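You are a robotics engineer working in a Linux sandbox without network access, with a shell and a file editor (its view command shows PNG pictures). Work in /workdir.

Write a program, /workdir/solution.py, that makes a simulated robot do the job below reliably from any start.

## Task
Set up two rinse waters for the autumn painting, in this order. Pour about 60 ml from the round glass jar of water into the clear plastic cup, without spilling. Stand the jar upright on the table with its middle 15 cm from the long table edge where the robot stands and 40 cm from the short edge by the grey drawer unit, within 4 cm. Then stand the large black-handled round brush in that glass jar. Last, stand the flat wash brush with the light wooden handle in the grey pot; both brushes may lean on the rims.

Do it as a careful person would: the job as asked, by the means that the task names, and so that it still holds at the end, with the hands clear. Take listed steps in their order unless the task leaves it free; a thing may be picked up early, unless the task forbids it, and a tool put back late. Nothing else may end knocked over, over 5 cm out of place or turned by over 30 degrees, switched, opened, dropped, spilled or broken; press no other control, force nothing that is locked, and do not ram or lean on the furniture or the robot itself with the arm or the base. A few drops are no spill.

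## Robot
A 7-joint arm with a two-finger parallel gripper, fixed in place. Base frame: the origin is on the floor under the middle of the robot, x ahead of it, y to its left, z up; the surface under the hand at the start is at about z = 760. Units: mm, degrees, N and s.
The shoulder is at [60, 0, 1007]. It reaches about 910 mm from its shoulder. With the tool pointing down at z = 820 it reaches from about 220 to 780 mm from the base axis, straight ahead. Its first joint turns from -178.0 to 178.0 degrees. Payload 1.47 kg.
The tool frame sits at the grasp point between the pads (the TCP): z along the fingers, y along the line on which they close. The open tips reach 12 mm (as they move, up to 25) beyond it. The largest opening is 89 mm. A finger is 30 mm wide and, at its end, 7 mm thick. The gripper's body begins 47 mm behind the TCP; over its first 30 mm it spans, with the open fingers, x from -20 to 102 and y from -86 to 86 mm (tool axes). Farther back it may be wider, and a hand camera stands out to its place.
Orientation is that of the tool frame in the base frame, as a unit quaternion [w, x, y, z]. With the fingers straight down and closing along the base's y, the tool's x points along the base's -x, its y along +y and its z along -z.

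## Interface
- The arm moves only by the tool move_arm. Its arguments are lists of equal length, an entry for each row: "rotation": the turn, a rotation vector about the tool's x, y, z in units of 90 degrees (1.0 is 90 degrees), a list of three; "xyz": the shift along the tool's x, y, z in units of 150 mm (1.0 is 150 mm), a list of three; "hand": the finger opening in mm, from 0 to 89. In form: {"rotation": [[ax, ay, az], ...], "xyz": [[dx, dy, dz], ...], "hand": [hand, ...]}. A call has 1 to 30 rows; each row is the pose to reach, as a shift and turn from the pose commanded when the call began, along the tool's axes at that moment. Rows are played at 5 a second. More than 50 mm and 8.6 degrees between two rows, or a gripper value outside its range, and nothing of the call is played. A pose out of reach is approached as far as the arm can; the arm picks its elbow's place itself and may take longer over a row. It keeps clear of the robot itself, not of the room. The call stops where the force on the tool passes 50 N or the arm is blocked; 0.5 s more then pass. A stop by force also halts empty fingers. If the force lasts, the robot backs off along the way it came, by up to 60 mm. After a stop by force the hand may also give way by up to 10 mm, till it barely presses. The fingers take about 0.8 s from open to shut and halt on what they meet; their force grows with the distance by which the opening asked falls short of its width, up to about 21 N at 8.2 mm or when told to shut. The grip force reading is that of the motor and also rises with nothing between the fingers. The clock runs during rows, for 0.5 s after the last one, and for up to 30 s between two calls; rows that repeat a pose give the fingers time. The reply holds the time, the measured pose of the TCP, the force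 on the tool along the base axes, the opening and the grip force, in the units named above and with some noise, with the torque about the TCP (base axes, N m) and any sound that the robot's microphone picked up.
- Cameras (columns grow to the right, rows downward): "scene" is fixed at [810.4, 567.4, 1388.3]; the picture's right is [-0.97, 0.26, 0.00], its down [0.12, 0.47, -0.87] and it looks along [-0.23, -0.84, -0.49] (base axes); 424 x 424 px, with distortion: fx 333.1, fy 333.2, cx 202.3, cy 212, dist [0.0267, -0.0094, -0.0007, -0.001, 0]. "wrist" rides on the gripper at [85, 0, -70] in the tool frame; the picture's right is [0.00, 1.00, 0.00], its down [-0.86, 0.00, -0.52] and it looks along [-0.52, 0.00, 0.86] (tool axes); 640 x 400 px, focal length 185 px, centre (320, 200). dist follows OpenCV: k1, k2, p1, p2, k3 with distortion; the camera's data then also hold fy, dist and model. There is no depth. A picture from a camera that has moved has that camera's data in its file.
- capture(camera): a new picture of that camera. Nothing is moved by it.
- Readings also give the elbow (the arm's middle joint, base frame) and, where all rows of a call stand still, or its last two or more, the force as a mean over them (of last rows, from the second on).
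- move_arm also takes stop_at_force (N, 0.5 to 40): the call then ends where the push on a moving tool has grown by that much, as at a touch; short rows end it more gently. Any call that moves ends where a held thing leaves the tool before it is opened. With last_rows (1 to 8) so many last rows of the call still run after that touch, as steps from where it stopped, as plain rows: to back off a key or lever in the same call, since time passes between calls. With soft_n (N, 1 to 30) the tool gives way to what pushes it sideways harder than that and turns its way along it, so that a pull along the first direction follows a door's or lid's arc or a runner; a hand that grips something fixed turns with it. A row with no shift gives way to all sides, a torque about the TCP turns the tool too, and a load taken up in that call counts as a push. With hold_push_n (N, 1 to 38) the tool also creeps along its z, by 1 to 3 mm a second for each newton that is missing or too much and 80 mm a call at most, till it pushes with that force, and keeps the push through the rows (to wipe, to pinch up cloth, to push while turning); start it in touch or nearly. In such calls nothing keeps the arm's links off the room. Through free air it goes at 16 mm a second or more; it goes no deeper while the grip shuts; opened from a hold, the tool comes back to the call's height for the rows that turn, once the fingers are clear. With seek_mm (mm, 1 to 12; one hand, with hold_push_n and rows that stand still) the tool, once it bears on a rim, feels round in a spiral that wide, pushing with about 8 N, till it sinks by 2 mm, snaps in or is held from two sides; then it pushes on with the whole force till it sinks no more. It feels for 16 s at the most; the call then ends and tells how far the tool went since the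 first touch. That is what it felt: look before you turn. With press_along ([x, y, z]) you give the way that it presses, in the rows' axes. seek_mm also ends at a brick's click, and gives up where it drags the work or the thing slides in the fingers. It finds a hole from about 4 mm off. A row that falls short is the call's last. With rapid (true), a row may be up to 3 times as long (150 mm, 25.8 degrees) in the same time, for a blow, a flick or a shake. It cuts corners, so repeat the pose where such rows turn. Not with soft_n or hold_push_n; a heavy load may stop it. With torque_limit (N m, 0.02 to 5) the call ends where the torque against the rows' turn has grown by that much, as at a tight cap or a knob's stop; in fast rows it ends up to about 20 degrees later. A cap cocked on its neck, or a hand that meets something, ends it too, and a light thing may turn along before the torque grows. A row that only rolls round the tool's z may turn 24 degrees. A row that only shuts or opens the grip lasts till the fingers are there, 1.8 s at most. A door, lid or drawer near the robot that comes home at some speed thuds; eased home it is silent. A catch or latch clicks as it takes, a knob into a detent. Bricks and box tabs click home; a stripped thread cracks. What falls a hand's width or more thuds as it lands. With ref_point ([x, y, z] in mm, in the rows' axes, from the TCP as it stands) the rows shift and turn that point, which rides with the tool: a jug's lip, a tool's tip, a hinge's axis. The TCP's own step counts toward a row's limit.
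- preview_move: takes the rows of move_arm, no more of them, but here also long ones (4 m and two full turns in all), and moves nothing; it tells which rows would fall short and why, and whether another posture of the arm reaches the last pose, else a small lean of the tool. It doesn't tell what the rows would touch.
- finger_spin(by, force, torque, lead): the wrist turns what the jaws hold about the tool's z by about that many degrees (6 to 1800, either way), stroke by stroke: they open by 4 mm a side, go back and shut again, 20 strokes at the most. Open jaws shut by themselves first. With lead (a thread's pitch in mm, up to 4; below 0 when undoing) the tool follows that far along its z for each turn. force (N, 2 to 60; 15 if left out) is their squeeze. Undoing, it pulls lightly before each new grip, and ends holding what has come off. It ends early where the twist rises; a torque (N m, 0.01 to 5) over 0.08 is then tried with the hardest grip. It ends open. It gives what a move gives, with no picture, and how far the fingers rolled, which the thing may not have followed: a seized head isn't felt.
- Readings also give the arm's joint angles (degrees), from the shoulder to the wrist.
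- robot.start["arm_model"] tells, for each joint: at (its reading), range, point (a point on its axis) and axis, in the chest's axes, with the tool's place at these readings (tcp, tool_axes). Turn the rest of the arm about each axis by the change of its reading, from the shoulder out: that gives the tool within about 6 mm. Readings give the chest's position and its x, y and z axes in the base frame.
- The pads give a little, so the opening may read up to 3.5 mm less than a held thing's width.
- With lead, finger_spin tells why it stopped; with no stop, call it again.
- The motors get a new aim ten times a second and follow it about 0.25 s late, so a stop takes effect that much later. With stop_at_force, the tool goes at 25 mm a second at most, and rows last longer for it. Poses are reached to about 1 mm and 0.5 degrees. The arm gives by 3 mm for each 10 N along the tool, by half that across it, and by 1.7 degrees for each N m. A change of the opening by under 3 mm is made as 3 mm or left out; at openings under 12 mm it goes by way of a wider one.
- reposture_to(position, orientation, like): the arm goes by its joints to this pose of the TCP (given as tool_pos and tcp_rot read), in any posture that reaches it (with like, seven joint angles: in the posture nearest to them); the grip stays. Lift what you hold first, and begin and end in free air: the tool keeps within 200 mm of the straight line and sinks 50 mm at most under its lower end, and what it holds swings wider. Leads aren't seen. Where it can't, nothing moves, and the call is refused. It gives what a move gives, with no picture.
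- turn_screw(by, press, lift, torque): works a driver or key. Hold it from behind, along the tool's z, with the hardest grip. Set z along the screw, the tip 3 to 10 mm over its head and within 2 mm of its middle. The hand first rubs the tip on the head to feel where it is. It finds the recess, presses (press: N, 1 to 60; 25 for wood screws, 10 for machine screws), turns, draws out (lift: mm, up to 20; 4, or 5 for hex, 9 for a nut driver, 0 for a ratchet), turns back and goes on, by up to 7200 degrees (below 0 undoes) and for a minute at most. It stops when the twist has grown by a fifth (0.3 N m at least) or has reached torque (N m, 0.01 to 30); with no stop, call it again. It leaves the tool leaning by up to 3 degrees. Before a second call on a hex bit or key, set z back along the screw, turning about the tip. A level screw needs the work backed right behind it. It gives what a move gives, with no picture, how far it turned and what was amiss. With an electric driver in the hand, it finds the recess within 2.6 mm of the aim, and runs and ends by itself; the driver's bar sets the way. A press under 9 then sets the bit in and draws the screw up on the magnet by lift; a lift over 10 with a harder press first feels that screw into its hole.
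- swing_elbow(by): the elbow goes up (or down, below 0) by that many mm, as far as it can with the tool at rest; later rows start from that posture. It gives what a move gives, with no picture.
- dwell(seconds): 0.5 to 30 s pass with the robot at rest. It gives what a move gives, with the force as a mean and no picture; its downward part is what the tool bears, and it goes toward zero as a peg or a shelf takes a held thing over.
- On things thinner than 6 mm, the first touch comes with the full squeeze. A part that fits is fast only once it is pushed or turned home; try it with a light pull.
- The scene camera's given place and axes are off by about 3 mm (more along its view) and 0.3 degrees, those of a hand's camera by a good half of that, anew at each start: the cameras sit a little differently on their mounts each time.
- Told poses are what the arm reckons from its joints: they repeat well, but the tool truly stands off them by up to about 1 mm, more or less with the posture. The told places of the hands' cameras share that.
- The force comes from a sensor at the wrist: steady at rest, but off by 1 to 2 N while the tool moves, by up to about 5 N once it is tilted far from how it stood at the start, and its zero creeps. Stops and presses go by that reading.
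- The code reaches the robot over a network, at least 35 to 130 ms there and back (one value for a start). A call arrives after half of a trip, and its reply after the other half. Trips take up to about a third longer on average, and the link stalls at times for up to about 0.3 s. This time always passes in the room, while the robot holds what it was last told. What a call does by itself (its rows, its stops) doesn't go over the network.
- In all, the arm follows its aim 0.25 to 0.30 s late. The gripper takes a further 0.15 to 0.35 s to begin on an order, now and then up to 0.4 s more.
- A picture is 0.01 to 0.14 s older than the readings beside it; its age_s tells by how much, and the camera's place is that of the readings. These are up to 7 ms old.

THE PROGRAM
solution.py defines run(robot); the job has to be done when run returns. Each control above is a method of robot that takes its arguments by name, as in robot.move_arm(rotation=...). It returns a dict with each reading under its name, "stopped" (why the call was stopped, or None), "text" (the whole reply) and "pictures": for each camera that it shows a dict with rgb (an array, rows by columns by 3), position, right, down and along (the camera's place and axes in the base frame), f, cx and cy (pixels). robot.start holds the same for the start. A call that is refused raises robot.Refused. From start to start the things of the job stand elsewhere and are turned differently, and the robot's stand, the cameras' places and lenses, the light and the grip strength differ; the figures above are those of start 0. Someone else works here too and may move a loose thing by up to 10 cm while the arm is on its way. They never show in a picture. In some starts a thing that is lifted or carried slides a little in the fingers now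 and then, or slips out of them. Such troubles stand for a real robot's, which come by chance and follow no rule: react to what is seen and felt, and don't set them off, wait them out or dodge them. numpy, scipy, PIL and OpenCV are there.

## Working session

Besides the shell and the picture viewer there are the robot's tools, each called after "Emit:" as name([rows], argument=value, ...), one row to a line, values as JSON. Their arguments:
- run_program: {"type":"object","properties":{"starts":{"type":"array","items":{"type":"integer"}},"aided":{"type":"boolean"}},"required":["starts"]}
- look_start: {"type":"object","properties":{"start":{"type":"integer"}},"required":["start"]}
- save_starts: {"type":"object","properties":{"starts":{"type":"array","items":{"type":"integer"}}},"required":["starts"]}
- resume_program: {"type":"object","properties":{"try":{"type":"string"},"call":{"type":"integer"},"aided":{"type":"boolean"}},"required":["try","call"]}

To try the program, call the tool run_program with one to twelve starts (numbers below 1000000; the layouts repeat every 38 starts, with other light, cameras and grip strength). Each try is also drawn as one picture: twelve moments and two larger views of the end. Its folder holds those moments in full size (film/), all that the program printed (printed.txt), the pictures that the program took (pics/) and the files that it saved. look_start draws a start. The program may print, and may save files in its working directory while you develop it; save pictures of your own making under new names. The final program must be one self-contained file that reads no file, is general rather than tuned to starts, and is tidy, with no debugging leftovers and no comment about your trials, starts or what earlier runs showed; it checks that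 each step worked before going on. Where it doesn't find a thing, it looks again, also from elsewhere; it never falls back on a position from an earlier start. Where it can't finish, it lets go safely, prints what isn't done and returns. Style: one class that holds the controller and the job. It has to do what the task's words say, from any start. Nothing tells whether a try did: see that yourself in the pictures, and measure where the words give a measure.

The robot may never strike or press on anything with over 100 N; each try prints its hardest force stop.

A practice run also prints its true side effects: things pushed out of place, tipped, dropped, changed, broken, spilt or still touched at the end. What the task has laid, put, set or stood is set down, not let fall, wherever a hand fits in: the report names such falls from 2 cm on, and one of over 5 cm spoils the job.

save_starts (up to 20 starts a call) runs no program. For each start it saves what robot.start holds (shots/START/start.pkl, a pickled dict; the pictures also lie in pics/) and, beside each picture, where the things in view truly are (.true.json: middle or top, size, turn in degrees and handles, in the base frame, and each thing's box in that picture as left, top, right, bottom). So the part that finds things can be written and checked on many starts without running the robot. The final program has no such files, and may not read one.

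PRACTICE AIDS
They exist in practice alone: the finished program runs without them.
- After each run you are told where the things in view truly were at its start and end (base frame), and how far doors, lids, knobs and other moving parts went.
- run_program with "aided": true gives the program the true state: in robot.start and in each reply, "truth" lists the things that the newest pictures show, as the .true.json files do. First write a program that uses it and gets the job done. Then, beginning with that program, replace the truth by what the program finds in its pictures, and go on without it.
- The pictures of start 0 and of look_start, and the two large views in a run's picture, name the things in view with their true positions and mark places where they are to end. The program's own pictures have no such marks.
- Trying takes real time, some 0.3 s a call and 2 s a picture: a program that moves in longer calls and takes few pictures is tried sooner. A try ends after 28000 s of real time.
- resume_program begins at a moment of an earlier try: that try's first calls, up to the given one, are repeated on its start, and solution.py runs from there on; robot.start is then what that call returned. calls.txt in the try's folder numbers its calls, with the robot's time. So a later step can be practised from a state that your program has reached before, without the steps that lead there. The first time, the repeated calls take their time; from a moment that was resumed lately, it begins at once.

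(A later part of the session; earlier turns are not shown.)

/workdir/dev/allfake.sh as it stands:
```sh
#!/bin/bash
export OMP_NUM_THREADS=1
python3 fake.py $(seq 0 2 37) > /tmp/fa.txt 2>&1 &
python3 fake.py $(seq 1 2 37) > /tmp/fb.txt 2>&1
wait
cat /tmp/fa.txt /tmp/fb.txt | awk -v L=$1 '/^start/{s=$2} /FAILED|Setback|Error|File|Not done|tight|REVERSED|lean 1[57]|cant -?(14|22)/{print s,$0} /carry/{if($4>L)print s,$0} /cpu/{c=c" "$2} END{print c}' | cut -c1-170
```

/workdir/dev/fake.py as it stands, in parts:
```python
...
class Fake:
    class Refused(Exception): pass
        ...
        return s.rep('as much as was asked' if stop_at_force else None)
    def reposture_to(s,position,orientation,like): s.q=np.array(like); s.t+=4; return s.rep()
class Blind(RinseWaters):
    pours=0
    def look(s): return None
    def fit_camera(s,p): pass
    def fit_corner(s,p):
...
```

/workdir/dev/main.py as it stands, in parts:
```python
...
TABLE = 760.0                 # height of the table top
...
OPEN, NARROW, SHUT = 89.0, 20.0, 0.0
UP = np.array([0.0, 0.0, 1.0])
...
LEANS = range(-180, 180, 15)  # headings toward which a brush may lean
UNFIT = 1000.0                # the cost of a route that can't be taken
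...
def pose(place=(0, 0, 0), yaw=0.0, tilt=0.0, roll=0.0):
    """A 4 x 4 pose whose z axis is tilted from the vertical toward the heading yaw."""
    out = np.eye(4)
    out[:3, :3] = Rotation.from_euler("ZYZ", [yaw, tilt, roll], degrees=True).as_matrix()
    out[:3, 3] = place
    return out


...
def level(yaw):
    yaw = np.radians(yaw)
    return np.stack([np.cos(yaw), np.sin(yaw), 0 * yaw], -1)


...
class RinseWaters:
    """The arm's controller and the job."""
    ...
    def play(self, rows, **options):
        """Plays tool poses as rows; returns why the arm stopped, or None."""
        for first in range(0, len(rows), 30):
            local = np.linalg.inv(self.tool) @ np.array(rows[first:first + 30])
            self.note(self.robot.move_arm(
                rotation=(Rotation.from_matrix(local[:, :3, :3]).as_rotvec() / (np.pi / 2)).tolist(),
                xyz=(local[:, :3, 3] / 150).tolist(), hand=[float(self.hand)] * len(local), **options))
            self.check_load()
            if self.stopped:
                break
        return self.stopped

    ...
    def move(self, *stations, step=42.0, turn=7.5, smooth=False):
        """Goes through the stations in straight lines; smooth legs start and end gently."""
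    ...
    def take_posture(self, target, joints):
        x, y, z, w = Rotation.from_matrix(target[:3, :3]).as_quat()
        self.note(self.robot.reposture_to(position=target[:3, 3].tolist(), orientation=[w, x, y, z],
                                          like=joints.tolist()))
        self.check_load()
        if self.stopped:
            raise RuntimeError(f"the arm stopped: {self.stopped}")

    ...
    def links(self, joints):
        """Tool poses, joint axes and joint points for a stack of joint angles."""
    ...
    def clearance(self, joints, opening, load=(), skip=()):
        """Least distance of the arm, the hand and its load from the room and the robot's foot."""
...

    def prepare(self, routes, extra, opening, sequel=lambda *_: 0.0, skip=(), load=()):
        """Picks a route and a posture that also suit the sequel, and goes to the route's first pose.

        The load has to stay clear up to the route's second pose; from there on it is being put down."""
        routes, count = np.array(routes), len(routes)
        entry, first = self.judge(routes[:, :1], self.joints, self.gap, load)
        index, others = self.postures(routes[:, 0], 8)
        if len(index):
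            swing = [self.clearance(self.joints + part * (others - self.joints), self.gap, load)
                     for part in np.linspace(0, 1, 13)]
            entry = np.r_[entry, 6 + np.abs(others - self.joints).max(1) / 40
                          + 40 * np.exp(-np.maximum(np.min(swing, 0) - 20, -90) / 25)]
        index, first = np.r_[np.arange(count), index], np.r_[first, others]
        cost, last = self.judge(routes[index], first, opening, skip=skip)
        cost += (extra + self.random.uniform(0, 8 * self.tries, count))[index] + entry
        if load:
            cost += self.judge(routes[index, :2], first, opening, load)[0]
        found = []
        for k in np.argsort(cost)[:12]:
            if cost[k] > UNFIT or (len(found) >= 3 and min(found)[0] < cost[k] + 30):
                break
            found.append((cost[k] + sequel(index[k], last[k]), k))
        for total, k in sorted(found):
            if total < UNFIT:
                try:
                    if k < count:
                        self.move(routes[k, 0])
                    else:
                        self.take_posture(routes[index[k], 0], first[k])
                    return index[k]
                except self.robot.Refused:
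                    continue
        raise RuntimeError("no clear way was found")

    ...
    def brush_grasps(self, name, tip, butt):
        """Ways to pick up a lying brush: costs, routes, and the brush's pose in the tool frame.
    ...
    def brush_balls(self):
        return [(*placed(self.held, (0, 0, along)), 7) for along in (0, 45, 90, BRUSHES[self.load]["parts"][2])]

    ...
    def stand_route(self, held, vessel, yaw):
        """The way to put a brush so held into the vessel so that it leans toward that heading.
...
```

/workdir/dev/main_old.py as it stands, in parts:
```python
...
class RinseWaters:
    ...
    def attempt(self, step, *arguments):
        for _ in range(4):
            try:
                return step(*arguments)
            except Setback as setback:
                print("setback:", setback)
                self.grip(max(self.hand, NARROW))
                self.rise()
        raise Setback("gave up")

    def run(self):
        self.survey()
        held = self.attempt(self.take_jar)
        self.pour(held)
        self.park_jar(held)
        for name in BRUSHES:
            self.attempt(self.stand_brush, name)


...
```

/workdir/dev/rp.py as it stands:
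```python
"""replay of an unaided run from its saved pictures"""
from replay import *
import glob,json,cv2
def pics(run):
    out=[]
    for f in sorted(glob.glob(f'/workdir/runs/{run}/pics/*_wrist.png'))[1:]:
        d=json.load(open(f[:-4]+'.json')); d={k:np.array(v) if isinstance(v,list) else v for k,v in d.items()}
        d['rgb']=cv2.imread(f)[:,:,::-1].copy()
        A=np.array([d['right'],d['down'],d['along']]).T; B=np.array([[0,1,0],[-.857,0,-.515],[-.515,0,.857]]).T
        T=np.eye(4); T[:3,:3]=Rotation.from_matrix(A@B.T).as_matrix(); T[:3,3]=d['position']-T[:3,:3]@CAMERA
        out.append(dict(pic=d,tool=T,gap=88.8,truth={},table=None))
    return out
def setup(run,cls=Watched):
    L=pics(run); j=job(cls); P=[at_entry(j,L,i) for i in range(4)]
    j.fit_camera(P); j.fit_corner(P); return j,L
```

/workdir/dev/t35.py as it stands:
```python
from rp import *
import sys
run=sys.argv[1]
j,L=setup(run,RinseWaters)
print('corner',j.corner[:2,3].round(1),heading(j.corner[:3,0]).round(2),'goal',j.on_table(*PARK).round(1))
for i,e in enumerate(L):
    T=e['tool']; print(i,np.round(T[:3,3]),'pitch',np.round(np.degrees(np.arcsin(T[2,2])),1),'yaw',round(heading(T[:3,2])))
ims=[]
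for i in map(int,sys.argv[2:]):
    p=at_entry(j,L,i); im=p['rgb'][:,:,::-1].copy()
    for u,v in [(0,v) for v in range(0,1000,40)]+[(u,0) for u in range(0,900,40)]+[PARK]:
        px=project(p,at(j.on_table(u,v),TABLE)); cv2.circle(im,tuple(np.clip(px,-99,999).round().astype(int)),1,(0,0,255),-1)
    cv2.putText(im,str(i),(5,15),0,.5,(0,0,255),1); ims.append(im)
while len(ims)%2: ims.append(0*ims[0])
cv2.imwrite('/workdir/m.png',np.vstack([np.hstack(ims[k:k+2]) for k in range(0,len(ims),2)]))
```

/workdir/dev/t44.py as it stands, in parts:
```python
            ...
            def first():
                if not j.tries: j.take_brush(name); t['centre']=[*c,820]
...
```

Emit:
run_program(starts=[782507,901030,887161,914970,430634,852576,939858,188547,727504,579273,375080,551481])

```text
start 782507: the program ran to its end; ended at 219 s after 108 calls; force stops 0; side effects: none; picture: runs/046_start782507/film.png
truly, at the start (base frame, mm): glass water jar middle [915.0, -173.0, 808.0], turned 130.0 degrees; clear plastic cup middle [295.0, 102.0, 808.0], turned -99.0 degrees; painting table front top [325.0, 230.0, 760.0], turned -90.0 degrees; large round brush middle [517.0, 75.0, 766.0], turned 82.0 degrees; flat wash brush middle [597.0, -476.0, 766.0], turned -89.0 degrees; grey brush pot middle [271.0, -529.0, 820.0], turned 37.0 degrees
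truly, at the end (base frame, mm): glass water jar middle [340.0, -260.0, 808.0], turned 165.0 degrees; clear plastic cup middle [295.0, 102.0, 808.0], turned -99.0 degrees; painting table front top [325.0, 230.0, 760.0], turned -90.0 degrees; large round brush middle [316.0, -281.0, 866.0], turned 45.0 degrees; flat wash brush middle [294.0, -531.0, 856.0], turned 179.0 degrees; grey brush pot middle [271.0, -529.0, 820.0], turned 37.0 degrees; colour swatch panel middle [520.0, -290.0, 762.0], turned -93.0 degrees
truly, parts that move: water spray bottle trigger turns from 0 (shut) to 20 (open) degrees: -0 at the start, -0 to -0 on the way, -0 at the end; easel frame turns from 33 (shut) to 60 (open) degrees: 33.2 at the start, 33.2 to 33.2 on the way, 33.2 at the end; easel top clamp slides from 0 (shut) to 85 (open) mm: -0 at the start, -0 to -0 on the way, -0 at the end; easel prop turns from 0 (shut) to -30 (open) degrees: 0.2 at the start, 0.2 to 0.2 on the way, 0.2 at the end; dial turns from 0 (shut) to 355 (open) degrees: 0 at the start, 0 to 0 on the way, 0 at the end
Done, with about 60 ml in the cup.

start 901030: the program ran to its end; ended at 230 s after 109 calls; force stops 0; side effects: none; picture: runs/046_start901030/film.png
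truly, at the start (base frame, mm): glass water jar middle [779.0, -261.0, 808.0], turned -57.0 degrees; clear plastic cup middle [244.0, -142.0, 808.0], turned -15.0 degrees; painting table front top [325.0, 130.0, 760.0], turned -90.0 degrees; large round brush middle [517.0, -25.0, 766.0], turned 82.0 degrees; flat wash brush middle [580.0, -600.0, 766.0], turned 86.0 degrees; grey brush pot middle [241.0, -529.0, 820.0], turned -160.0 degrees
truly, at the end (base frame, mm): glass water jar middle [343.0, -360.0, 808.0], turned -136.0 degrees; clear plastic cup middle [244.0, -142.0, 808.0], turned -15.0 degrees; painting table front top [325.0, 130.0, 760.0], turned -90.0 degrees; large round brush middle [313.0, -369.0, 865.0], turned 15.0 degrees; flat wash brush middle [262.0, -532.0, 854.0], turned 0.0 degrees; grey brush pot middle [242.0, -530.0, 820.0], turned -159.0 degrees; colour swatch panel middle [520.0, -390.0, 762.0], turned -93.0 degrees
truly, parts that move: water spray bottle trigger turns from 0 (shut) to 20 (open) degrees: -0 at the start, -0 to -0 on the way, -0 at the end; easel frame turns from 33 (shut) to 60 (open) degrees: 33.2 at the start, 33.2 to 33.2 on the way, 33.2 at the end; easel top clamp slides from 0 (shut) to 85 (open) mm: -0 at the start, -0 to -0 on the way, -0 at the end; dial turns from 0 (shut) to 355 (open) degrees: 0 at the start, 0 to 0 on the way, 0 at the end
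Done, with about 60 ml in the cup.

start 887161: the program ran to its end; ended at 225 s after 121 calls; force stops 0; side effects: none; picture: runs/046_start887161/film.png
truly, at the start (base frame, mm): glass water jar middle [940.0, -112.0, 808.0], turned 38.0 degrees; clear plastic cup middle [389.0, -190.0, 808.0], turned -2.0 degrees; painting table front top [325.0, 180.0, 760.0], turned -90.0 degrees; large round brush middle [517.0, 25.0, 766.0], turned 82.0 degrees; flat wash brush middle [447.0, -696.0, 766.0], turned -1.0 degrees; grey brush pot middle [242.0, -613.0, 820.0], turned -80.0 degrees
truly, at the end (base frame, mm): glass water jar middle [339.0, -310.0, 808.0], turned 95.0 degrees; clear plastic cup middle [389.0, -190.0, 808.0], turned -2.0 degrees; painting table front top [325.0, 180.0, 760.0], turned -90.0 degrees; large round brush middle [311.0, -324.0, 866.0], turned 31.0 degrees; flat wash brush middle [233.0, -631.0, 854.0], turned 60.0 degrees; grey brush pot middle [242.0, -613.0, 820.0], turned -80.0 degrees; colour swatch panel middle [520.0, -340.0, 762.0], turned -93.0 degrees
truly, parts that move: easel top clamp slides from 0 (shut) to 85 (open) mm: -0 at the start, -0 to -0 on the way, -0 at the end; water spray bottle trigger turns from 0 (shut) to 20 (open) degrees: -0 at the start, -0 to -0 on the way, -0 at the end; dial turns from 0 (shut) to 355 (open) degrees: 0 at the start, 0 to 0 on the way, 0 at the end; easel frame turns from 33 (shut) to 60 (open) degrees: 33.2 at the start, 33.2 to 33.2 on the way, 33.2 at the end; easel prop turns from 0 (shut) to -30 (open) degrees: 0.2 at the start, 0.2 to 0.2 on the way, 0.2 at the end
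Setback: no clear way was found
Setback: no clear way was found
Setback: no clear way was found
Setback: no clear way was found
Done, with about 61 ml in the cup.

start 914970: the program ran to its end; ended at 231 s after 114 calls; force stops 0; side effects: none; picture: runs/046_start914970/film.png
truly, at the start (base frame, mm): glass water jar middle [906.0, 79.0, 808.0], turned 134.0 degrees; clear plastic cup middle [254.0, 140.0, 808.0], turned -4.0 degrees; painting table front top [325.0, 480.0, 760.0], turned -90.0 degrees; large round brush middle [517.0, 325.0, 766.0], turned 82.0 degrees; flat wash brush middle [585.0, -321.0, 766.0], turned 80.0 degrees; grey brush pot middle [356.0, -293.0, 820.0], turned -161.0 degrees; colour swatch panel middle [520.0, -40.0, 762.0], turned -93.0 degrees
truly, at the end (base frame, mm): glass water jar middle [339.0, -10.0, 808.0], turned -154.0 degrees; clear plastic cup middle [254.0, 140.0, 808.0], turned -4.0 degrees; painting table front top [325.0, 480.0, 760.0], turned -90.0 degrees; large round brush middle [331.0, -40.0, 865.0], turned 75.0 degrees; flat wash brush middle [338.0, -302.0, 854.0], turned -152.0 degrees; grey brush pot middle [356.0, -293.0, 820.0], turned -161.0 degrees; colour swatch panel middle [520.0, -40.0, 762.0], turned -93.0 degrees
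truly, parts that move: water spray bottle trigger turns from 0 (shut) to 20 (open) degrees: -0 at the start, -0 to -0 on the way, -0 at the end; easel frame turns from 33 (shut) to 60 (open) degrees: 33.2 at the start, 33.2 to 33.2 on the way, 33.2 at the end; dial turns from 0 (shut) to 355 (open) degrees: 0 at the start, 0 to 0 on the way, 0 at the end
Setback: the arm took another posture than planned
Done, with about 60 ml in the cup.

start 430634: the program ran to its end; ended at 415 s after 198 calls; force stops 0; side effects: none; picture: runs/046_start430634/film.png
truly, at the start (base frame, mm): glass water jar middle [937.0, 50.0, 808.0], turned 138.0 degrees; clear plastic cup middle [348.0, 177.0, 808.0], turned 134.0 degrees; painting table front top [325.0, 380.0, 760.0], turned -90.0 degrees; large round brush middle [517.0, 225.0, 766.0], turned 82.0 degrees; flat wash brush middle [607.0, -328.0, 766.0], turned -84.0 degrees; grey brush pot middle [278.0, -299.0, 820.0], turned 155.0 degrees
truly, at the end (base frame, mm): glass water jar middle [340.0, -109.0, 808.0], turned -127.0 degrees; clear plastic cup middle [348.0, 177.0, 808.0], turned 134.0 degrees; painting table front top [325.0, 380.0, 760.0], turned -90.0 degrees; large round brush middle [312.0, -125.0, 867.0], turned -150.0 degrees; flat wash brush middle [260.0, -308.0, 854.0], turned -150.0 degrees; grey brush pot middle [278.0, -299.0, 820.0], turned 155.0 degrees; colour swatch panel middle [520.0, -140.0, 762.0], turned -93.0 degrees
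truly, parts that move: water spray bottle trigger turns from 0 (shut) to 20 (open) degrees: -0 at the start, -0 to -0 on the way, -0 at the end; easel frame turns from 33 (shut) to 60 (open) degrees: 33.2 at the start, 33.2 to 33.2 on the way, 33.2 at the end; easel top clamp slides from 0 (shut) to 85 (open) mm: -0 at the start, -0 to -0 on the way, -0 at the end; easel prop turns from 0 (shut) to -30 (open) degrees: 0.2 at the start, 0.2 to 0.2 on the way, 0.2 at the end; dial turns from 0 (shut) to 355 (open) degrees: 0 at the start, 0 to 0 on the way, 0 at the end
Setback: the jar slid too far in the fingers
Setback: no clear way was found for the jar
Setback: the round brush is not where it was
Done, with about 61 ml in the cup.

start 852576: the program ran to its end; ended at 208 s after 113 calls; force stops 0; side effects: none; picture: runs/046_start852576/film.png
truly, at the start (base frame, mm): glass water jar middle [893.0, -27.0, 808.0], turned -162.0 degrees; clear plastic cup middle [414.0, 295.0, 808.0], turned -34.0 degrees; painting table front top [325.0, 380.0, 760.0], turned -90.0 degrees; large round brush middle [517.0, 225.0, 766.0], turned 82.0 degrees; flat wash brush middle [580.0, -350.0, 766.0], turned 86.0 degrees; grey brush pot middle [317.0, -384.0, 820.0], turned 169.0 degrees
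truly, at the end (base frame, mm): glass water jar middle [341.0, -106.0, 808.0], turned 84.0 degrees; clear plastic cup middle [414.0, 295.0, 808.0], turned -34.0 degrees; painting table front top [325.0, 380.0, 760.0], turned -90.0 degrees; large round brush middle [325.0, -133.0, 865.0], turned 60.0 degrees; flat wash brush middle [299.0, -392.0, 854.0], turned -150.0 degrees; grey brush pot middle [317.0, -384.0, 820.0], turned 169.0 degrees; colour swatch panel middle [520.0, -140.0, 762.0], turned -93.0 degrees; rigger brush middle [490.0, -350.0, 763.0], turned 88.0 degrees; fine round brush middle [535.0, -350.0, 763.0], turned 93.0 degrees
truly, parts that move: easel frame turns from 33 (shut) to 60 (open) degrees: 33.2 at the start, 33.2 to 33.2 on the way, 33.2 at the end; easel prop turns from 0 (shut) to -30 (open) degrees: 0.2 at the start, 0.2 to 0.2 on the way, 0.2 at the end; easel top clamp slides from 0 (shut) to 85 (open) mm: -0 at the start, -0 to -0 on the way, -0 at the end; water spray bottle trigger turns from 0 (shut) to 20 (open) degrees: -0 at the start, -0 to -0 on the way, -0 at the end; dial turns from 0 (shut) to 355 (open) degrees: 0 at the start, 0 to 0 on the way, 0 at the end
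Done, with about 63 ml in the cup.

start 939858: the program ran to its end; ended at 243 s after 118 calls; force stops 0; side effects: none; picture: runs/046_start939858/film.png
truly, at the start (base frame, mm): glass water jar middle [742.0, -187.0, 808.0], turned -79.0 degrees; clear plastic cup middle [263.0, -94.0, 808.0], turned 163.0 degrees; painting table front top [325.0, 180.0, 760.0], turned -90.0 degrees; large round brush middle [517.0, 25.0, 766.0], turned 82.0 degrees; flat wash brush middle [580.0, -550.0, 766.0], turned 86.0 degrees; grey brush pot middle [392.0, -618.0, 820.0], turned 138.0 degrees
truly, at the end (base frame, mm): glass water jar middle [341.0, -311.0, 808.0], turned 177.0 degrees; clear plastic cup middle [263.0, -94.0, 808.0], turned 163.0 degrees; painting table front top [325.0, 180.0, 760.0], turned -90.0 degrees; large round brush middle [319.0, -334.0, 865.0], turned 47.0 degrees; flat wash brush middle [414.0, -620.0, 854.0], turned 0.0 degrees; grey brush pot middle [394.0, -619.0, 820.0], turned 139.0 degrees; colour swatch panel middle [520.0, -340.0, 762.0], turned -93.0 degrees
truly, parts that move: water spray bottle trigger turns from 0 (shut) to 20 (open) degrees: -0 at the start, -0 to -0 on the way, -0 at the end; dial turns from 0 (shut) to 355 (open) degrees: 0 at the start, 0 to 0 on the way, 0 at the end; easel frame turns from 33 (shut) to 60 (open) degrees: 33.2 at the start, 33.2 to 33.2 on the way, 33.2 at the end; easel top clamp slides from 0 (shut) to 85 (open) mm: -0 at the start, -0 to -0 on the way, -0 at the end
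Done, with about 60 ml in the cup.

start 188547: the program ran to its end; ended at 206 s after 110 calls; force stops 0; side effects: none; picture: runs/046_start188547/film.png
truly, at the start (base frame, mm): glass water jar middle [918.0, -8.0, 808.0], turned 152.0 degrees; clear plastic cup middle [372.0, -168.0, 808.0], turned -131.0 degrees; painting table front top [325.0, 180.0, 760.0], turned -90.0 degrees; large round brush middle [517.0, 25.0, 766.0], turned 82.0 degrees; flat wash brush middle [603.0, -568.0, 766.0], turned 95.0 degrees; grey brush pot middle [368.0, -581.0, 820.0], turned 110.0 degrees
truly, at the end (base frame, mm): glass water jar middle [341.0, -310.0, 808.0], turned 160.0 degrees; clear plastic cup middle [372.0, -168.0, 808.0], turned -131.0 degrees; painting table front top [325.0, 180.0, 760.0], turned -90.0 degrees; large round brush middle [319.0, -332.0, 866.0], turned 45.0 degrees; flat wash brush middle [388.0, -581.0, 854.0], turned 0.0 degrees; grey brush pot middle [368.0, -581.0, 820.0], turned 109.0 degrees; colour swatch panel middle [520.0, -340.0, 762.0], turned -93.0 degrees
truly, parts that move: easel top clamp slides from 0 (shut) to 85 (open) mm: -0 at the start, -0 to -0 on the way, -0 at the end; easel frame turns from 33 (shut) to 60 (open) degrees: 33.2 at the start, 33.2 to 33.2 on the way, 33.2 at the end; easel prop turns from 0 (shut) to -30 (open) degrees: 0.2 at the start, 0.2 to 0.2 on the way, 0.2 at the end; water spray bottle trigger turns from 0 (shut) to 20 (open) degrees: -0 at the start, -0 to -0 on the way, -0 at the end; dial turns from 0 (shut) to 355 (open) degrees: 0 at the start, 0 to 0 on the way, 0 at the end
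Done, with about 62 ml in the cup.

start 727504: the program ran to its end; ended at 247 s after 121 calls; force stops 0; side effects: none; picture: runs/046_start727504/film.png
truly, at the start (base frame, mm): glass water jar middle [905.0, -211.0, 808.0], turned -142.0 degrees; clear plastic cup middle [398.0, -139.0, 808.0], turned -83.0 degrees; painting table front top [325.0, 180.0, 760.0], turned -90.0 degrees; large round brush middle [517.0, 25.0, 766.0], turned 82.0 degrees; flat wash brush middle [580.0, -550.0, 766.0], turned 86.0 degrees; grey brush pot middle [404.0, -581.0, 820.0], turned 170.0 degrees; colour swatch panel middle [520.0, -340.0, 762.0], turned -93.0 degrees; blue wash dish middle [690.0, -350.0, 781.0], turned -90.0 degrees; rigger brush middle [490.0, -550.0, 763.0], turned 88.0 degrees; fine round brush middle [535.0, -550.0, 763.0], turned 93.0 degrees; water spray bottle trigger middle [709.0, -601.0, 940.0], turned to -0.0 degrees (shut 0.0, open 20.0)
truly, at the end (base frame, mm): glass water jar middle [337.0, -311.0, 808.0], turned -73.0 degrees; clear plastic cup middle [398.0, -139.0, 808.0], turned -83.0 degrees; painting table front top [325.0, 180.0, 760.0], turned -90.0 degrees; large round brush middle [309.0, -326.0, 865.0], turned 29.0 degrees; flat wash brush middle [423.0, -576.0, 854.0], turned 15.0 degrees; grey brush pot middle [404.0, -581.0, 820.0], turned 170.0 degrees; colour swatch panel middle [520.0, -340.0, 762.0], turned -93.0 degrees
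truly, parts that move: water spray bottle trigger turns from 0 (shut) to 20 (open) degrees: -0 at the start, -0 to -0 on the way, -0 at the end; easel frame turns from 33 (shut) to 60 (open) degrees: 33.2 at the start, 33.2 to 33.2 on the way, 33.2 at the end; easel top clamp slides from 0 (shut) to 85 (open) mm: -0 at the start, -0 to -0 on the way, -0 at the end; easel prop turns from 0 (shut) to -30 (open) degrees: 0.2 at the start, 0.2 to 0.2 on the way, 0.2 at the end; dial turns from 0 (shut) to 355 (open) degrees: 0 at the start, 0 to 0 on the way, 0 at the end
Setback: the flat brush is not where it was
Done, with about 61 ml in the cup.

start 579273: the program ran to its end; ended at 411 s after 191 calls; force stops 0; side effects: none; picture: runs/046_start579273/film.png
truly, at the start (base frame, mm): glass water jar middle [787.0, -150.0, 808.0], turned -8.0 degrees; clear plastic cup middle [268.0, -50.0, 808.0], turned 117.0 degrees; painting table front top [325.0, 230.0, 760.0], turned -90.0 degrees; large round brush middle [517.0, 75.0, 766.0], turned 82.0 degrees; flat wash brush middle [448.0, -417.0, 766.0], turned -89.0 degrees; grey brush pot middle [285.0, -416.0, 820.0], turned 102.0 degrees; rigger brush middle [490.0, -500.0, 763.0], turned 88.0 degrees; colour swatch panel middle [520.0, -290.0, 762.0], turned -93.0 degrees; fine round brush middle [535.0, -500.0, 763.0], turned 93.0 degrees
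truly, at the end (base frame, mm): glass water jar middle [342.0, -259.0, 808.0], turned 106.0 degrees; clear plastic cup middle [268.0, -50.0, 808.0], turned 117.0 degrees; painting table front top [325.0, 230.0, 760.0], turned -90.0 degrees; large round brush middle [320.0, -282.0, 866.0], turned 46.0 degrees; flat wash brush middle [303.0, -407.0, 854.0], turned 29.0 degrees; grey brush pot middle [285.0, -416.0, 820.0], turned 102.0 degrees; colour swatch panel middle [520.0, -290.0, 762.0], turned -93.0 degrees
truly, parts that move: water spray bottle trigger turns from 0 (shut) to 20 (open) degrees: -0 at the start, -0 to -0 on the way, -0 at the end; easel frame turns from 33 (shut) to 60 (open) degrees: 33.2 at the start, 33.2 to 33.2 on the way, 33.2 at the end; easel top clamp slides from 0 (shut) to 85 (open) mm: -0 at the start, -0 to -0 on the way, -0 at the end; dial turns from 0 (shut) to 355 (open) degrees: 0 at the start, 0 to 0 on the way, 0 at the end
Setback: the jar slid too far in the fingers
Setback: the jar slid too far in the fingers
Setback: no clear way was found
Setback: no clear way was found
Setback: no clear way was found
Done, with about 60 ml in the cup.

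start 375080: the program ran to its end; ended at 242 s after 123 calls; force stops 0; side effects: none; picture: runs/046_start375080/film.png
truly, at the start (base frame, mm): glass water jar middle [930.0, -58.0, 808.0], turned 40.0 degrees; clear plastic cup middle [336.0, -30.0, 808.0], turned 14.0 degrees; painting table front top [325.0, 280.0, 760.0], turned -90.0 degrees; large round brush middle [517.0, 125.0, 766.0], turned 82.0 degrees; flat wash brush middle [595.0, -445.0, 766.0], turned 103.0 degrees; grey brush pot middle [257.0, -430.0, 820.0], turned 59.0 degrees
truly, at the end (base frame, mm): glass water jar middle [339.0, -205.0, 808.0], turned 131.0 degrees; clear plastic cup middle [336.0, -30.0, 808.0], turned 14.0 degrees; painting table front top [325.0, 280.0, 760.0], turned -90.0 degrees; large round brush middle [317.0, -227.0, 866.0], turned 46.0 degrees; flat wash brush middle [238.0, -438.0, 854.0], turned -150.0 degrees; grey brush pot middle [256.0, -430.0, 820.0], turned 59.0 degrees; colour swatch panel middle [520.0, -240.0, 762.0], turned -93.0 degrees; rigger brush middle [490.0, -450.0, 763.0], turned 88.0 degrees
truly, parts that move: water spray bottle trigger turns from 0 (shut) to 20 (open) degrees: -0 at the start, -0 to -0 on the way, -0 at the end; easel frame turns from 33 (shut) to 60 (open) degrees: 33.2 at the start, 33.2 to 33.2 on the way, 33.2 at the end; easel top clamp slides from 0 (shut) to 85 (open) mm: -0 at the start, -0 to -0 on the way, -0 at the end; easel prop turns from 0 (shut) to -30 (open) degrees: 0.2 at the start, 0.2 to 0.2 on the way, 0.2 at the end; dial turns from 0 (shut) to 355 (open) degrees: 0 at the start, 0 to 0 on the way, 0 at the end
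Setback: the round brush is not where it was
Done, with about 60 ml in the cup.

start 551481: the program ran to its end; ended at 242 s after 122 calls; force stops 0; side effects: none; picture: runs/046_start551481/film.png
truly, at the start (base frame, mm): glass water jar middle [935.0, -128.0, 808.0], turned 81.0 degrees; clear plastic cup middle [295.0, 150.0, 808.0], turned -172.0 degrees; painting table front top [325.0, 230.0, 760.0], turned -90.0 degrees; large round brush middle [517.0, 75.0, 766.0], turned 82.0 degrees; flat wash brush middle [443.0, -403.0, 766.0], turned 95.0 degrees; grey brush pot middle [269.0, -555.0, 820.0], turned 6.0 degrees; colour swatch panel middle [520.0, -290.0, 762.0], turned -93.0 degrees
truly, at the end (base frame, mm): glass water jar middle [340.0, -261.0, 808.0], turned 150.0 degrees; clear plastic cup middle [295.0, 150.0, 808.0], turned -172.0 degrees; painting table front top [325.0, 230.0, 760.0], turned -90.0 degrees; large round brush middle [313.0, -276.0, 866.0], turned 29.0 degrees; flat wash brush middle [256.0, -570.0, 854.0], turned -135.0 degrees; grey brush pot middle [269.0, -555.0, 820.0], turned 6.0 degrees; colour swatch panel middle [520.0, -290.0, 762.0], turned -93.0 degrees
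truly, parts that move: water spray bottle trigger turns from 0 (shut) to 20 (open) degrees: -0 at the start, -0 to -0 on the way, -0 at the end; dial turns from 0 (shut) to 355 (open) degrees: 0 at the start, 0 to 0 on the way, 0 at the end; easel frame turns from 33 (shut) to 60 (open) degrees: 33.2 at the start, 33.2 to 33.2 on the way, 33.2 at the end; easel top clamp slides from 0 (shut) to 85 (open) mm: -0 at the start, -0 to -0 on the way, -0 at the end
Setback: the flat brush is not where it was
Done, with about 61 ml in the cup.
```

```bash
cd /workdir/dev; for r in 887161 579273; do python3 t35.py 046_start$r 0 | sed 's/  */ /g' | tail -n 19 | tr '\n' '|'; echo; tail -n 42 ../runs/046_start$r/calls.txt | sed 's/ s / /;s/move_arm/m/;s/capture/C/;s/reposture_to/R/' | tr '\n' ';'; echo; done
```

```text
13 [ 373. -256. 914.] pitch -77.8 yaw 76|14 [ 338. -316. 958.] pitch -27.9 yaw 60|15 [ 307. -368. 987.] pitch -28.2 yaw 60|16 [ 392. 36. 1028.] pitch -67.1 yaw -25|17 [511. -28. 911.] pitch -89.7 yaw -90|18 [511. -27. 815.] pitch -89.7 yaw -102|19 [ 398. -362. 1029.] pitch -62.2 yaw -151|20 [ 390. -367. 1030.] pitch -78.7 yaw -149|21 [ 303. -331. 1054.] pitch -34.5 yaw -150|22 [ 297. -335. 943.] pitch -43.9 yaw -150|23 [ 255. -350. 1106.] pitch -72.3 yaw 25|24 [ 302. -541. 1061.] pitch -49.3 yaw 0|25 [ 368. -658. 913.] pitch -77.1 yaw -33|26 [ 384. -688. 819.] pitch -77.1 yaw -33|27 [ 324. -624. 1054.] pitch -71.3 yaw -97|28 [ 219. -651. 1062.] pitch -33.6 yaw -111|29 [ 222. -647. 931.] pitch -43.4 yaw -110|30 [ 158. -573. 1106.] pitch -72.1 yaw -25|31 [ 246. -309. 1106.] pitch -72.0 yaw 0|
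68 155.6 m;69 155.7 C;70 159.1 m;71 159.2 C;72 161.6 m;73 161.7 C;74 163.9 m;75 165.3 m;76 167.0 m;77 168.3 m;78 170.1 m;79 172.8 m;80 172.9 C;81 175.8 m;82 176.1 C;83 180.4 m;84 182.7 m;85 185.1 m;86 185.2 C;87 186.9 m;88 187.0 C;89 189.1 m;90 191.2 m;91 192.5 m;92 193.7 m;93 194.9 m;94 198.2 m;95 204.2 m;96 204.2 C;97 206.6 m;98 206.7 C;99 209.3 m;100 209.4 C;101 211.5 m;102 213.3 m;103 214.8 m;104 216.0 m;105 217.7 m;106 221.6 m;107 221.7 C;108 224.9 m;109 225.0 C;
33 [ 348. -256. 969.] pitch -27.9 yaw -150|34 [ 347. -256. 969.] pitch -27.9 yaw -150|35 [ 400. -228. 1002.] pitch -29.8 yaw -150|36 [ 393. 87. 1028.] pitch -67.0 yaw -25|37 [513. 21. 912.] pitch -89.8 yaw -9|38 [512. 20. 814.] pitch -89.8 yaw -2|39 [ 411. -297. 1030.] pitch -61.7 yaw -134|40 [ 403. -307. 1030.] pitch -84.0 yaw -133|41 [ 312. -291. 1057.] pitch -39.6 yaw -135|42 [ 305. -296. 947.] pitch -49.6 yaw -135|43 [ 250. -258. 1106.] pitch -72.1 yaw -1|44 [ 306. -490. 1063.] pitch -49.2 yaw 0|45 [ 445. -473. 911.] pitch -85.2 yaw 90|46 [ 451. -477. 816.] pitch -85.2 yaw 88|47 [ 222. -367. 1049.] pitch -66.4 yaw 30|48 [ 329. -392. 1058.] pitch -27.8 yaw 30|49 [ 322. -395. 927.] pitch -37.8 yaw 30|50 [ 202. -376. 1105.] pitch -72.1 yaw -25|51 [ 259. -299. 1106.] pitch -72.5 yaw 25|
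141 341.0 m;142 341.1 C;143 343.6 m;144 343.7 C;145 346.0 m;146 346.0 C;147 348.3 m;148 349.7 m;149 351.0 m;150 352.3 m;151 354.1 m;152 356.9 m;153 357.0 C;154 360.1 R;155 360.1 C;156 365.9 m;157 369.5 m;158 371.0 m;159 371.1 C;160 372.9 m;161 372.9 C;162 374.1 m;163 376.3 m;164 377.4 m;165 378.5 m;166 379.9 m;167 382.9 m;168 390.5 R;169 390.6 C;170 393.1 m;171 393.1 C;172 395.8 m;173 395.8 C;174 397.6 m;175 398.9 m;176 400.3 m;177 401.5 m;178 403.3 m;179 408.0 m;180 408.0 C;181 410.8 m;182 410.8 C;
```

```bash
cd /workdir/dev; for r in 887161 579273; do awk '{d=$2-p; p=$2; printf "%s:%s%.1f ", $1, substr($4,1,1), d}' ../runs/046_start$r/calls.txt | fold -w 240 | tail -n 4; echo; done; wc -l ../runs/046_start887161/calls.txt; tail -n 14 ../runs/046_start887161/calls.txt | tr '\n' ';'
```

```text
1:c0.1 2:r4.9 3:c0.0 4:r4.5 5:c0.1 6:m3.8 7:c0.1 8:m7.4 9:c0.0 10:r27.5 11:m1.4 12:c0.1 13:m1.4 14:c0.1 15:m1.7 16:c0.0 17:m1.1 18:m2.0 19:m1.3 20:m2.0 21:m2.8 22:c0.2 23:m1.7 24:m3.7 25:m4.5 26:m5.5 27:c0.1 28:m3.5 29:c0.1 30:m1.9 31:c0.1 
32:m1.4 33:m4.8 34:m0.9 35:c0.0 36:m1.4 37:m5.2 38:m0.9 39:c0.1 40:m3.7 41:m1.8 42:m1.5 43:c0.1 44:m2.1 45:m3.0 46:m1.4 47:m1.6 48:m1.3 49:c0.1 50:m1.3 51:r8.5 52:c0.1 53:m4.6 54:m1.6 55:r4.8 56:m1.6 57:c0.1 58:m1.6 59:c0.1 60:m1.3 61:m2.3 
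62:m1.4 63:m1.1 64:m1.2 65:m2.9 66:m3.8 67:c0.1 68:m2.3 69:c0.1 70:m3.4 71:c0.1 72:m2.4 73:c0.1 74:m2.2 75:m1.4 76:m1.7 77:m1.3 78:m1.8 79:m2.7 80:c0.1 81:m2.9 82:c0.3 83:m4.3 84:m2.3 85:m2.4 86:c0.1 87:m1.7 88:c0.1 89:m2.1 90:m2.1 91:m1.3 
92:m1.2 93:m1.2 94:m3.3 95:m6.0 96:c0.0 97:m2.4 98:c0.1 99:m2.6 100:c0.1 101:m2.1 102:m1.8 103:m1.5 104:m1.2 105:m1.7 106:m3.9 107:c0.1 108:m3.2 109:c0.1 
0 92:m1.6 93:m5.4 94:m4.8 95:m4.3 96:c0.0 97:m3.3 98:c0.0 99:m3.7 100:c0.1 101:m1.9 102:c0.0 103:m1.3 104:m4.9 105:m0.8 106:c0.1 107:m1.5 108:m5.0 109:m0.8 110:c0.0 111:m3.7 112:m1.4 113:m3.8 114:c0.0 115:m3.2 116:c0.1 117:m2.3 118:m2.9 119
:m1.2 120:m1.5 121:m1.3 122:c0.1 123:m1.1 124:r2.3 125:c0.1 126:m4.4 127:m1.6 128:m4.1 129:m1.4 130:c0.1 131:m1.5 132:c0.1 133:m1.2 134:m2.2 135:m1.3 136:m1.0 137:m1.3 138:m2.8 139:m2.7 140:c0.1 141:m2.0 142:c0.1 143:m2.5 144:c0.1 145:m2.3 
146:c0.0 147:m2.3 148:m1.4 149:m1.3 150:m1.3 151:m1.8 152:m2.8 153:c0.1 154:r3.1 155:c0.0 156:m5.8 157:m3.6 158:m1.5 159:c0.1 160:m1.8 161:c0.0 162:m1.2 163:m2.2 164:m1.1 165:m1.1 166:m1.4 167:m3.0 168:r7.6 169:c0.1 170:m2.5 171:c0.0 172:m2
.7 173:c0.0 174:m1.8 175:m1.3 176:m1.4 177:m1.2 178:m1.8 179:m4.7 180:c0.0 181:m2.8 182:c0.0 
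109 ../runs/046_start887161/calls.txt
96 204.2 s capture;97 206.6 s move_arm;98 206.7 s capture;99 209.3 s move_arm;100 209.4 s capture;101 211.5 s move_arm;102 213.3 s move_arm;103 214.8 s move_arm;104 216.0 s move_arm;105 217.7 s move_arm;106 221.6 s move_arm;107 221.7 s capture;108 224.9 s move_arm;109 225.0 s capture;
```

```bash
cd /workdir; sed '/^def run(robot):/,$d' dev/main.py > solution.py; cat >> solution.py <<'EOF'
def run(robot):
    j = RinseWaters(robot)
    j.corner = pose((190, -710, 0))
    j.place = {"jar": np.array([339., -310]), "cup": np.array([389., -190]), "pot": np.array([242., -613])}
    w = level(-150) * np.sin(np.radians(29)) + UP * np.cos(np.radians(29))
    j.stems["jar"] = (TABLE + 5) * UP - 27 * level(-150) + np.linspace(.55, 1, 5)[:, None] * 235 * w
    j.hand, j.load = SHUT, "flat brush"
    j.held = j.brush_grasps("flat brush", np.array([552., -698]), np.array([342., -694]))[2][9]
    real = j.take_posture
    def told(target, joints):
        path = j.links(j.joints + np.linspace(0, 1, 41)[:, None] * (joints - j.joints))[0][:, :3, 3]
        line = path[0] + np.linspace(0, 1, 101)[:, None] * (path[-1] - path[0])
        info = "off %.0f sink %.0f dq %s" % (np.linalg.norm(path[:, None] - line, axis=2).min(1).max(),
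            min(path[0, 2], path[-1, 2]) - path[:, 2].min(), np.round(joints - j.joints).astype(int).tolist())
        try:
            real(target, joints); print("ok", info)
        except robot.Refused as e:
            print("refused", info, str(e)[:150]); raise
    j.take_posture = told
    routes = [j.stand_route(j.held, "pot", yaw) for yaw in LEANS]
    for j.tries in range(4):
        try:
            print("picked", LEANS[j.prepare(routes, 0, 30, load=j.brush_balls())]); break
        except RuntimeError as e:
            print(e)
EOF
```

```text
(no output)
```

Emit:
resume_program(try="046_start887161", call=94)

```text
start 887161: the program ran to its end; ended at 201 s after 2 calls; force stops 0; side effects: brush wash is still touched; picture: runs/047_start887161/film.png
truly, at the start (base frame, mm): glass water jar middle [940.0, -112.0, 808.0], turned 38.0 degrees; clear plastic cup middle [389.0, -190.0, 808.0], turned -2.0 degrees; painting table front top [325.0, 180.0, 760.0], turned -90.0 degrees; large round brush middle [517.0, 25.0, 766.0], turned 82.0 degrees; flat wash brush middle [447.0, -696.0, 766.0], turned -1.0 degrees; grey brush pot middle [242.0, -613.0, 820.0], turned -80.0 degrees
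truly, at the end (base frame, mm): glass water jar middle [339.0, -310.0, 808.0], turned 95.0 degrees; clear plastic cup middle [389.0, -190.0, 808.0], turned -2.0 degrees; painting table front top [325.0, 180.0, 760.0], turned -90.0 degrees; large round brush middle [311.0, -324.0, 866.0], turned 31.0 degrees; flat wash brush middle [342.0, -589.0, 1005.0], turned 60.0 degrees; grey brush pot middle [242.0, -613.0, 820.0], turned -80.0 degrees; rigger brush middle [490.0, -550.0, 763.0], turned 88.0 degrees; fine round brush middle [535.0, -550.0, 763.0], turned 93.0 degrees; water spray bottle trigger middle [709.0, -601.0, 940.0], turned to -0.0 degrees (shut 0.0, open 20.0)
truly, parts that move: easel top clamp slides from 0 (shut) to 85 (open) mm: -0 at the start, -0 to -0 on the way, -0 at the end; easel frame turns from 33 (shut) to 60 (open) degrees: 33.2 at the start, 33.2 to 33.2 on the way, 33.2 at the end; easel prop turns from 0 (shut) to -30 (open) degrees: 0.2 at the start, 0.2 to 0.2 on the way, 0.2 at the end; water spray bottle trigger turns from 0 (shut) to 20 (open) degrees: -0 at the start, -0 to -0 on the way, -0 at the end; dial turns from 0 (shut) to 355 (open) degrees: 0 at the start, 0 to 0 on the way, 0 at the end
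refused off 322 sink 0 dq [-127, 72, 105, -21, 20, 0, -63] it found no way there; nothing moved
picked -120
```

```bash
cd /workdir; cp dev/main.py solution.py
```

```text
(no output)
```

```bash
cd /workdir; python3 - <<'EOF'
T={'046':dict(zip([782507,901030,887161,914970,430634,852576,939858,188547,727504,579273,375080,551481],[108,109,121,114,198,113,118,110,121,191,123,122])),
'045':dict(zip([557988,512475,230760,626250,225871,140437,523065,508728,595588,984603,774779,936728],[112,108,108,109,106,108,129,120,132,109,110,126]))}
for r,d in T.items():
    print(r,[(s%38,n-len(open(f'runs/{r}_start{s}/calls.txt').readlines()),open(f'runs/{r}_start{s}/calls.txt').read().count('repos')) for s,n in d.items()])
EOF
cd dev; python3 - <<'EOF'
s=open('main.py').read()
def rep(a,b,n=1):
    global s
    assert s.count(a)==n,(a,s.count(a))
    s=s.replace(a,b)
rep('''    def prepare(self, routes, extra,''','''    def swing_cost(self, others, load):
        """The cost of going by the joints to each of the postures; the robot may refuse a wide swing."""
        swing = np.linspace(self.joints, others, 13)
        room = np.min([self.clearance(joints, self.gap, load) for joints in swing], 0)
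        way = np.array([self.links(joints)[0][:, :3, 3] for joints in swing])
        stray = np.linalg.norm(way[:, None] - np.linspace(way[0], way[-1], 25), axis=-1).min(1).max(0)
        return (6 + np.abs(others - self.joints).max(1) / 40 + 40 * np.exp(-np.maximum(room - 20, -90) / 25)
                + np.interp(stray, (190, 260), (0, 25)))

    def prepare(self, routes, extra,''')
rep('''            swing = [self.clearance(self.joints + part * (others - self.joints), self.gap, load)
                     for part in np.linspace(0, 1, 13)]
            entry = np.r_[entry, 6 + np.abs(others - self.joints).max(1) / 40
                          + 40 * np.exp(-np.maximum(np.min(swing, 0) - 20, -90) / 25)]
''','''            entry = np.r_[entry, self.swing_cost(others, load)]
''')
rep('''        found = []
        for k in np.argsort(cost)[:12]:
            if cost[k] > UNFIT or (len(found) >= 3 and min(found)[0] < cost[k] + 30):
                break
            found.append((cost[k] + sequel(index[k], last[k]), k))
        for total, k in sorted(found):
            if total < UNFIT:
                try:
                    if k < count:
                        self.move(routes[k, 0])
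                    else:
                        self.take_posture(routes[index[k], 0], first[k])
                    return index[k]
                except self.robot.Refused:
                    continue
        raise''','''        for _ in range(4):
            found = []
            for k in np.argsort(cost)[:12]:
                if cost[k] > UNFIT or (len(found) >= 3 and min(found)[0] < cost[k] + 30):
                    break
                found.append((cost[k] + sequel(index[k], last[k]), k))
                cost[k] = np.inf
            for k in [k for total, k in sorted(found) if total < UNFIT]:
                try:
                    if k < count:
                        self.move(routes[k, 0])
                    else:
                        self.take_posture(routes[index[k], 0], first[k])
                    return index[k]
                except self.robot.Refused:
                    cost[count:] += 3
        raise''')
open('main.py','w').write(s)
EOF
cp ../solution.py main_046.py; diff main_046.py main.py | head -70
```

```text
046 [(11, 0, 5), (12, 0, 4), (13, 12, 5), (6, 1, 6), (18, 0, 7), (8, 0, 5), (4, 0, 6), (29, 0, 4), (32, 0, 5), (1, 9, 10), (20, 0, 6), (25, 0, 5)]
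045 [(34, 0, 6), (7, 0, 8), (24, 0, 3), (10, 0, 4), (37, 0, 4), (27, 0, 3), (33, 0, 5), (22, 0, 7), (14, 0, 6), (23, 0, 5), (35, 0, 4), (28, 0, 6)]
562a563,571
>     def swing_cost(self, others, load):
>         """The cost of going by the joints to each of the postures; the robot may refuse a wide swing."""
>         swing = np.linspace(self.joints, others, 13)
>         room = np.min([self.clearance(joints, self.gap, load) for joints in swing], 0)
>         way = np.array([self.links(joints)[0][:, :3, 3] for joints in swing])
>         stray = np.linalg.norm(way[:, None] - np.linspace(way[0], way[-1], 25), axis=-1).min(1).max(0)
>         return (6 + np.abs(others - self.joints).max(1) / 40 + 40 * np.exp(-np.maximum(room - 20, -90) / 25)
>                 + np.interp(stray, (190, 260), (0, 25)))
> 
571,574c580
<             swing = [self.clearance(self.joints + part * (others - self.joints), self.gap, load)
<                      for part in np.linspace(0, 1, 13)]
<             entry = np.r_[entry, 6 + np.abs(others - self.joints).max(1) / 40
<                           + 40 * np.exp(-np.maximum(np.min(swing, 0) - 20, -90) / 25)]
---
>             entry = np.r_[entry, self.swing_cost(others, load)]
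580,586c586,593
<         found = []
<         for k in np.argsort(cost)[:12]:
<             if cost[k] > UNFIT or (len(found) >= 3 and min(found)[0] < cost[k] + 30):
<                 break
<             found.append((cost[k] + sequel(index[k], last[k]), k))
<         for total, k in sorted(found):
<             if total < UNFIT:
---
>         for _ in range(4):
>             found = []
>             for k in np.argsort(cost)[:12]:
>                 if cost[k] > UNFIT or (len(found) >= 3 and min(found)[0] < cost[k] + 30):
>                     break
>                 found.append((cost[k] + sequel(index[k], last[k]), k))
>                 cost[k] = np.inf
>             for k in [k for total, k in sorted(found) if total < UNFIT]:
594c601
<                     continue
---
>                     cost[count:] += 3
```

```bash
cd /workdir/dev; cat /tmp/fa.txt /tmp/fb.txt > /tmp/fold.txt; python3 - <<'EOF'
s=open('fake.py').read()
s=s.replace("    def reposture_to(s,position,orientation,like): s.q=np.array(like)","""    def reposture_to(s,position,orientation,like):
        w=s.m.links(np.linspace(s.q,like,31))[0][:,:3,3]
        if np.linalg.norm(w[:,None]-np.linspace(w[0],w[-1],60),axis=2).min(1).max()>200 or min(w[0,2],w[-1,2])-w[:,2].min()>50:
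            print('  refused'); raise s.Refused('no way')
        s.q=np.array(like)""")
open('fake.py','w').write(s)
EOF
(bash allfake.sh 90 > /tmp/allfake.txt 2>&1; echo finished >> /tmp/allfake.txt) & sleep 575; grep -c start /tmp/fa.txt /tmp/fb.txt
```

```text
/tmp/fa.txt:0
/tmp/fb.txt:0
```

```bash
for i in $(seq 57); do grep -q finished /tmp/allfake.txt && break; sleep 10; done; cat /tmp/allfake.txt; grep -c refused /tmp/fa.txt /tmp/fb.txt
```

```text
10 Setback: no clear way was found
10 Setback: the round brush is not seen standing in the jar
10   tight stand_brush room -5
10 Setback: the round brush is not seen standing in the jar
10   tight stand_brush room -5
10 Setback: the round brush is not seen standing in the jar
10   tight stand_brush room -5
10 Setback: the round brush is not seen standing in the jar
10   tight stand_brush room -5
10 Setback: the round brush is not seen standing in the jar
10 Setback: the round brush is not seen standing in the jar
10   tight stand_brush room 5
10 Setback: the round brush is not seen standing in the jar
10 Not done: stand the round brush in the jar; stand the flat brush in the pot; see that the jar and the round brush still stand
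10   tight BAD 17 ('stand_brush', 'room -7') ('stand_brush', 'room -7')
12 Setback: no clear way was found
12 Setback: no clear way was found
12 Setback: the round brush is not seen standing in the jar
12   tight stand_brush room -5
12 Setback: the round brush is not seen standing in the jar
12   tight stand_brush room -5
12 Setback: the round brush is not seen standing in the jar
12   tight stand_brush room -4
12 Setback: the round brush is not seen standing in the jar
12   tight stand_brush room -4
12 Setback: the round brush is not seen standing in the jar
12   tight stand_brush room -5
12 Setback: the round brush is not seen standing in the jar
12 Not done: stand the round brush in the jar; stand the flat brush in the pot; see that the jar and the round brush still stand
12   tight BAD 18 ('stand_brush', 'room -7') ('stand_brush', 'room -6')
22   brush flat brush REVERSED lean 5 cant -0
24 Setback: no clear way was found
24 Setback: the round brush is not seen standing in the jar
24   tight stand_brush room -5
24 Setback: the round brush is not seen standing in the jar
24   tight stand_brush room -5
24 Setback: the round brush is not seen standing in the jar
24   tight stand_brush room -6
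24 Setback: the round brush is not seen standing in the jar
24 Setback: the round brush is not seen standing in the jar
24   tight stand_brush room 5
24 Setback: the round brush is not seen standing in the jar
24   tight stand_brush room -4
24 Setback: the round brush is not seen standing in the jar
24 Not done: stand the round brush in the jar; stand the flat brush in the pot; see that the jar and the round brush still stand
24   tight BAD 18 ('stand_brush', 'room -7') ('stand_brush', 'room -7')
34   carry set_jar_down cost 99 90
36 Setback: no clear way was found
36 Setback: the round brush is not seen standing in the jar
36   tight stand_brush room -5
36 Setback: the round brush is not seen standing in the jar
36   tight stand_brush room -5
36 Setback: the round brush is not seen standing in the jar
36 Setback: the round brush is not seen standing in the jar
36   tight stand_brush room 5
36 Setback: the round brush is not seen standing in the jar
36   tight stand_brush room -5
36 Setback: the round brush is not seen standing in the jar
36   tight stand_brush room -4
36 Setback: the round brush is not seen standing in the jar
36 Not done: stand the round brush in the jar; stand the flat brush in the pot; see that the jar and the round brush still stand
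36   tight BAD 16 ('stand_brush', 'room -7') ('move', 'room -8')
1 Setback: no clear way was found
1 Setback: the round brush is not seen standing in the jar
1   tight stand_brush room -5
1 Setback: the round brush is not seen standing in the jar
1   tight stand_brush room -5
1 Setback: the round brush is not seen standing in the jar
1   tight stand_brush room -5
1 Setback: the round brush is not seen standing in the jar
1   tight stand_brush room -5
1 Setback: the round brush is not seen standing in the jar
1   tight stand_brush room -5
1 Setback: the round brush is not seen standing in the jar
1   tight stand_brush room -5
1 Setback: the round brush is not seen standing in the jar
1 Not done: stand the round brush in the jar; stand the flat brush in the pot; see that the jar and the round brush still stand
1   tight BAD 24 ('stand_brush', 'room -7') ('stand_brush', 'room -7')
3 Setback: the arm took another posture than planned
3   carry fill_cup cost 94 135
7 Setback: no clear way was found
7 Setback: no clear way was found
7 Setback: no clear way was found
7 Setback: no clear way was found
7 Setback: the round brush is not seen standing in the jar
7 Setback: no clear way was found
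7 Setback: no clear way was found
7 Setback: no clear way was found
7 Not done: stand the round brush in the jar; stand the flat brush in the pot; see that the jar and the round brush still stand
11   brush flat brush REVERSED lean 5 cant -0
13   brush flat brush REVERSED lean 11 cant 7
15   tight BAD 5 ('move', 'limit') ('move', 'limit')
19 Setback: no clear way was found
19 Setback: the round brush is not seen standing in the jar
19 Setback: no clear way was found
19 Setback: no clear way was found
19   tight stand_brush room -4
19 Setback: the round brush is not seen standing in the jar
19   tight stand_brush room -6
19 Setback: the round brush is not seen standing in the jar
19   tight stand_brush room -6
19 Setback: the round brush is not seen standing in the jar
19   tight stand_brush room -6
19 Setback: the round brush is not seen standing in the jar
19 Not done: stand the round brush in the jar; stand the flat brush in the pot; see that the jar and the round brush still stand
19   tight BAD 21 ('stand_brush', 'room -7') ('stand_brush', 'room -7')
31   tight stand_brush room 5
 16.2 52.7 44.4 52.7 21.7 73.6 76.7 40.6 40.4 46.9 43.5 50.5 84.3 36.9 56.2 53.4 32.8 41.8 100.1 85.7 55.1 39.8 60.2 15.3 40.6 37.7 39.7 90.4 80.1 45.1 41.5 37.4 43.7 41.
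finished
/tmp/fa.txt:120
/tmp/fb.txt:194
```

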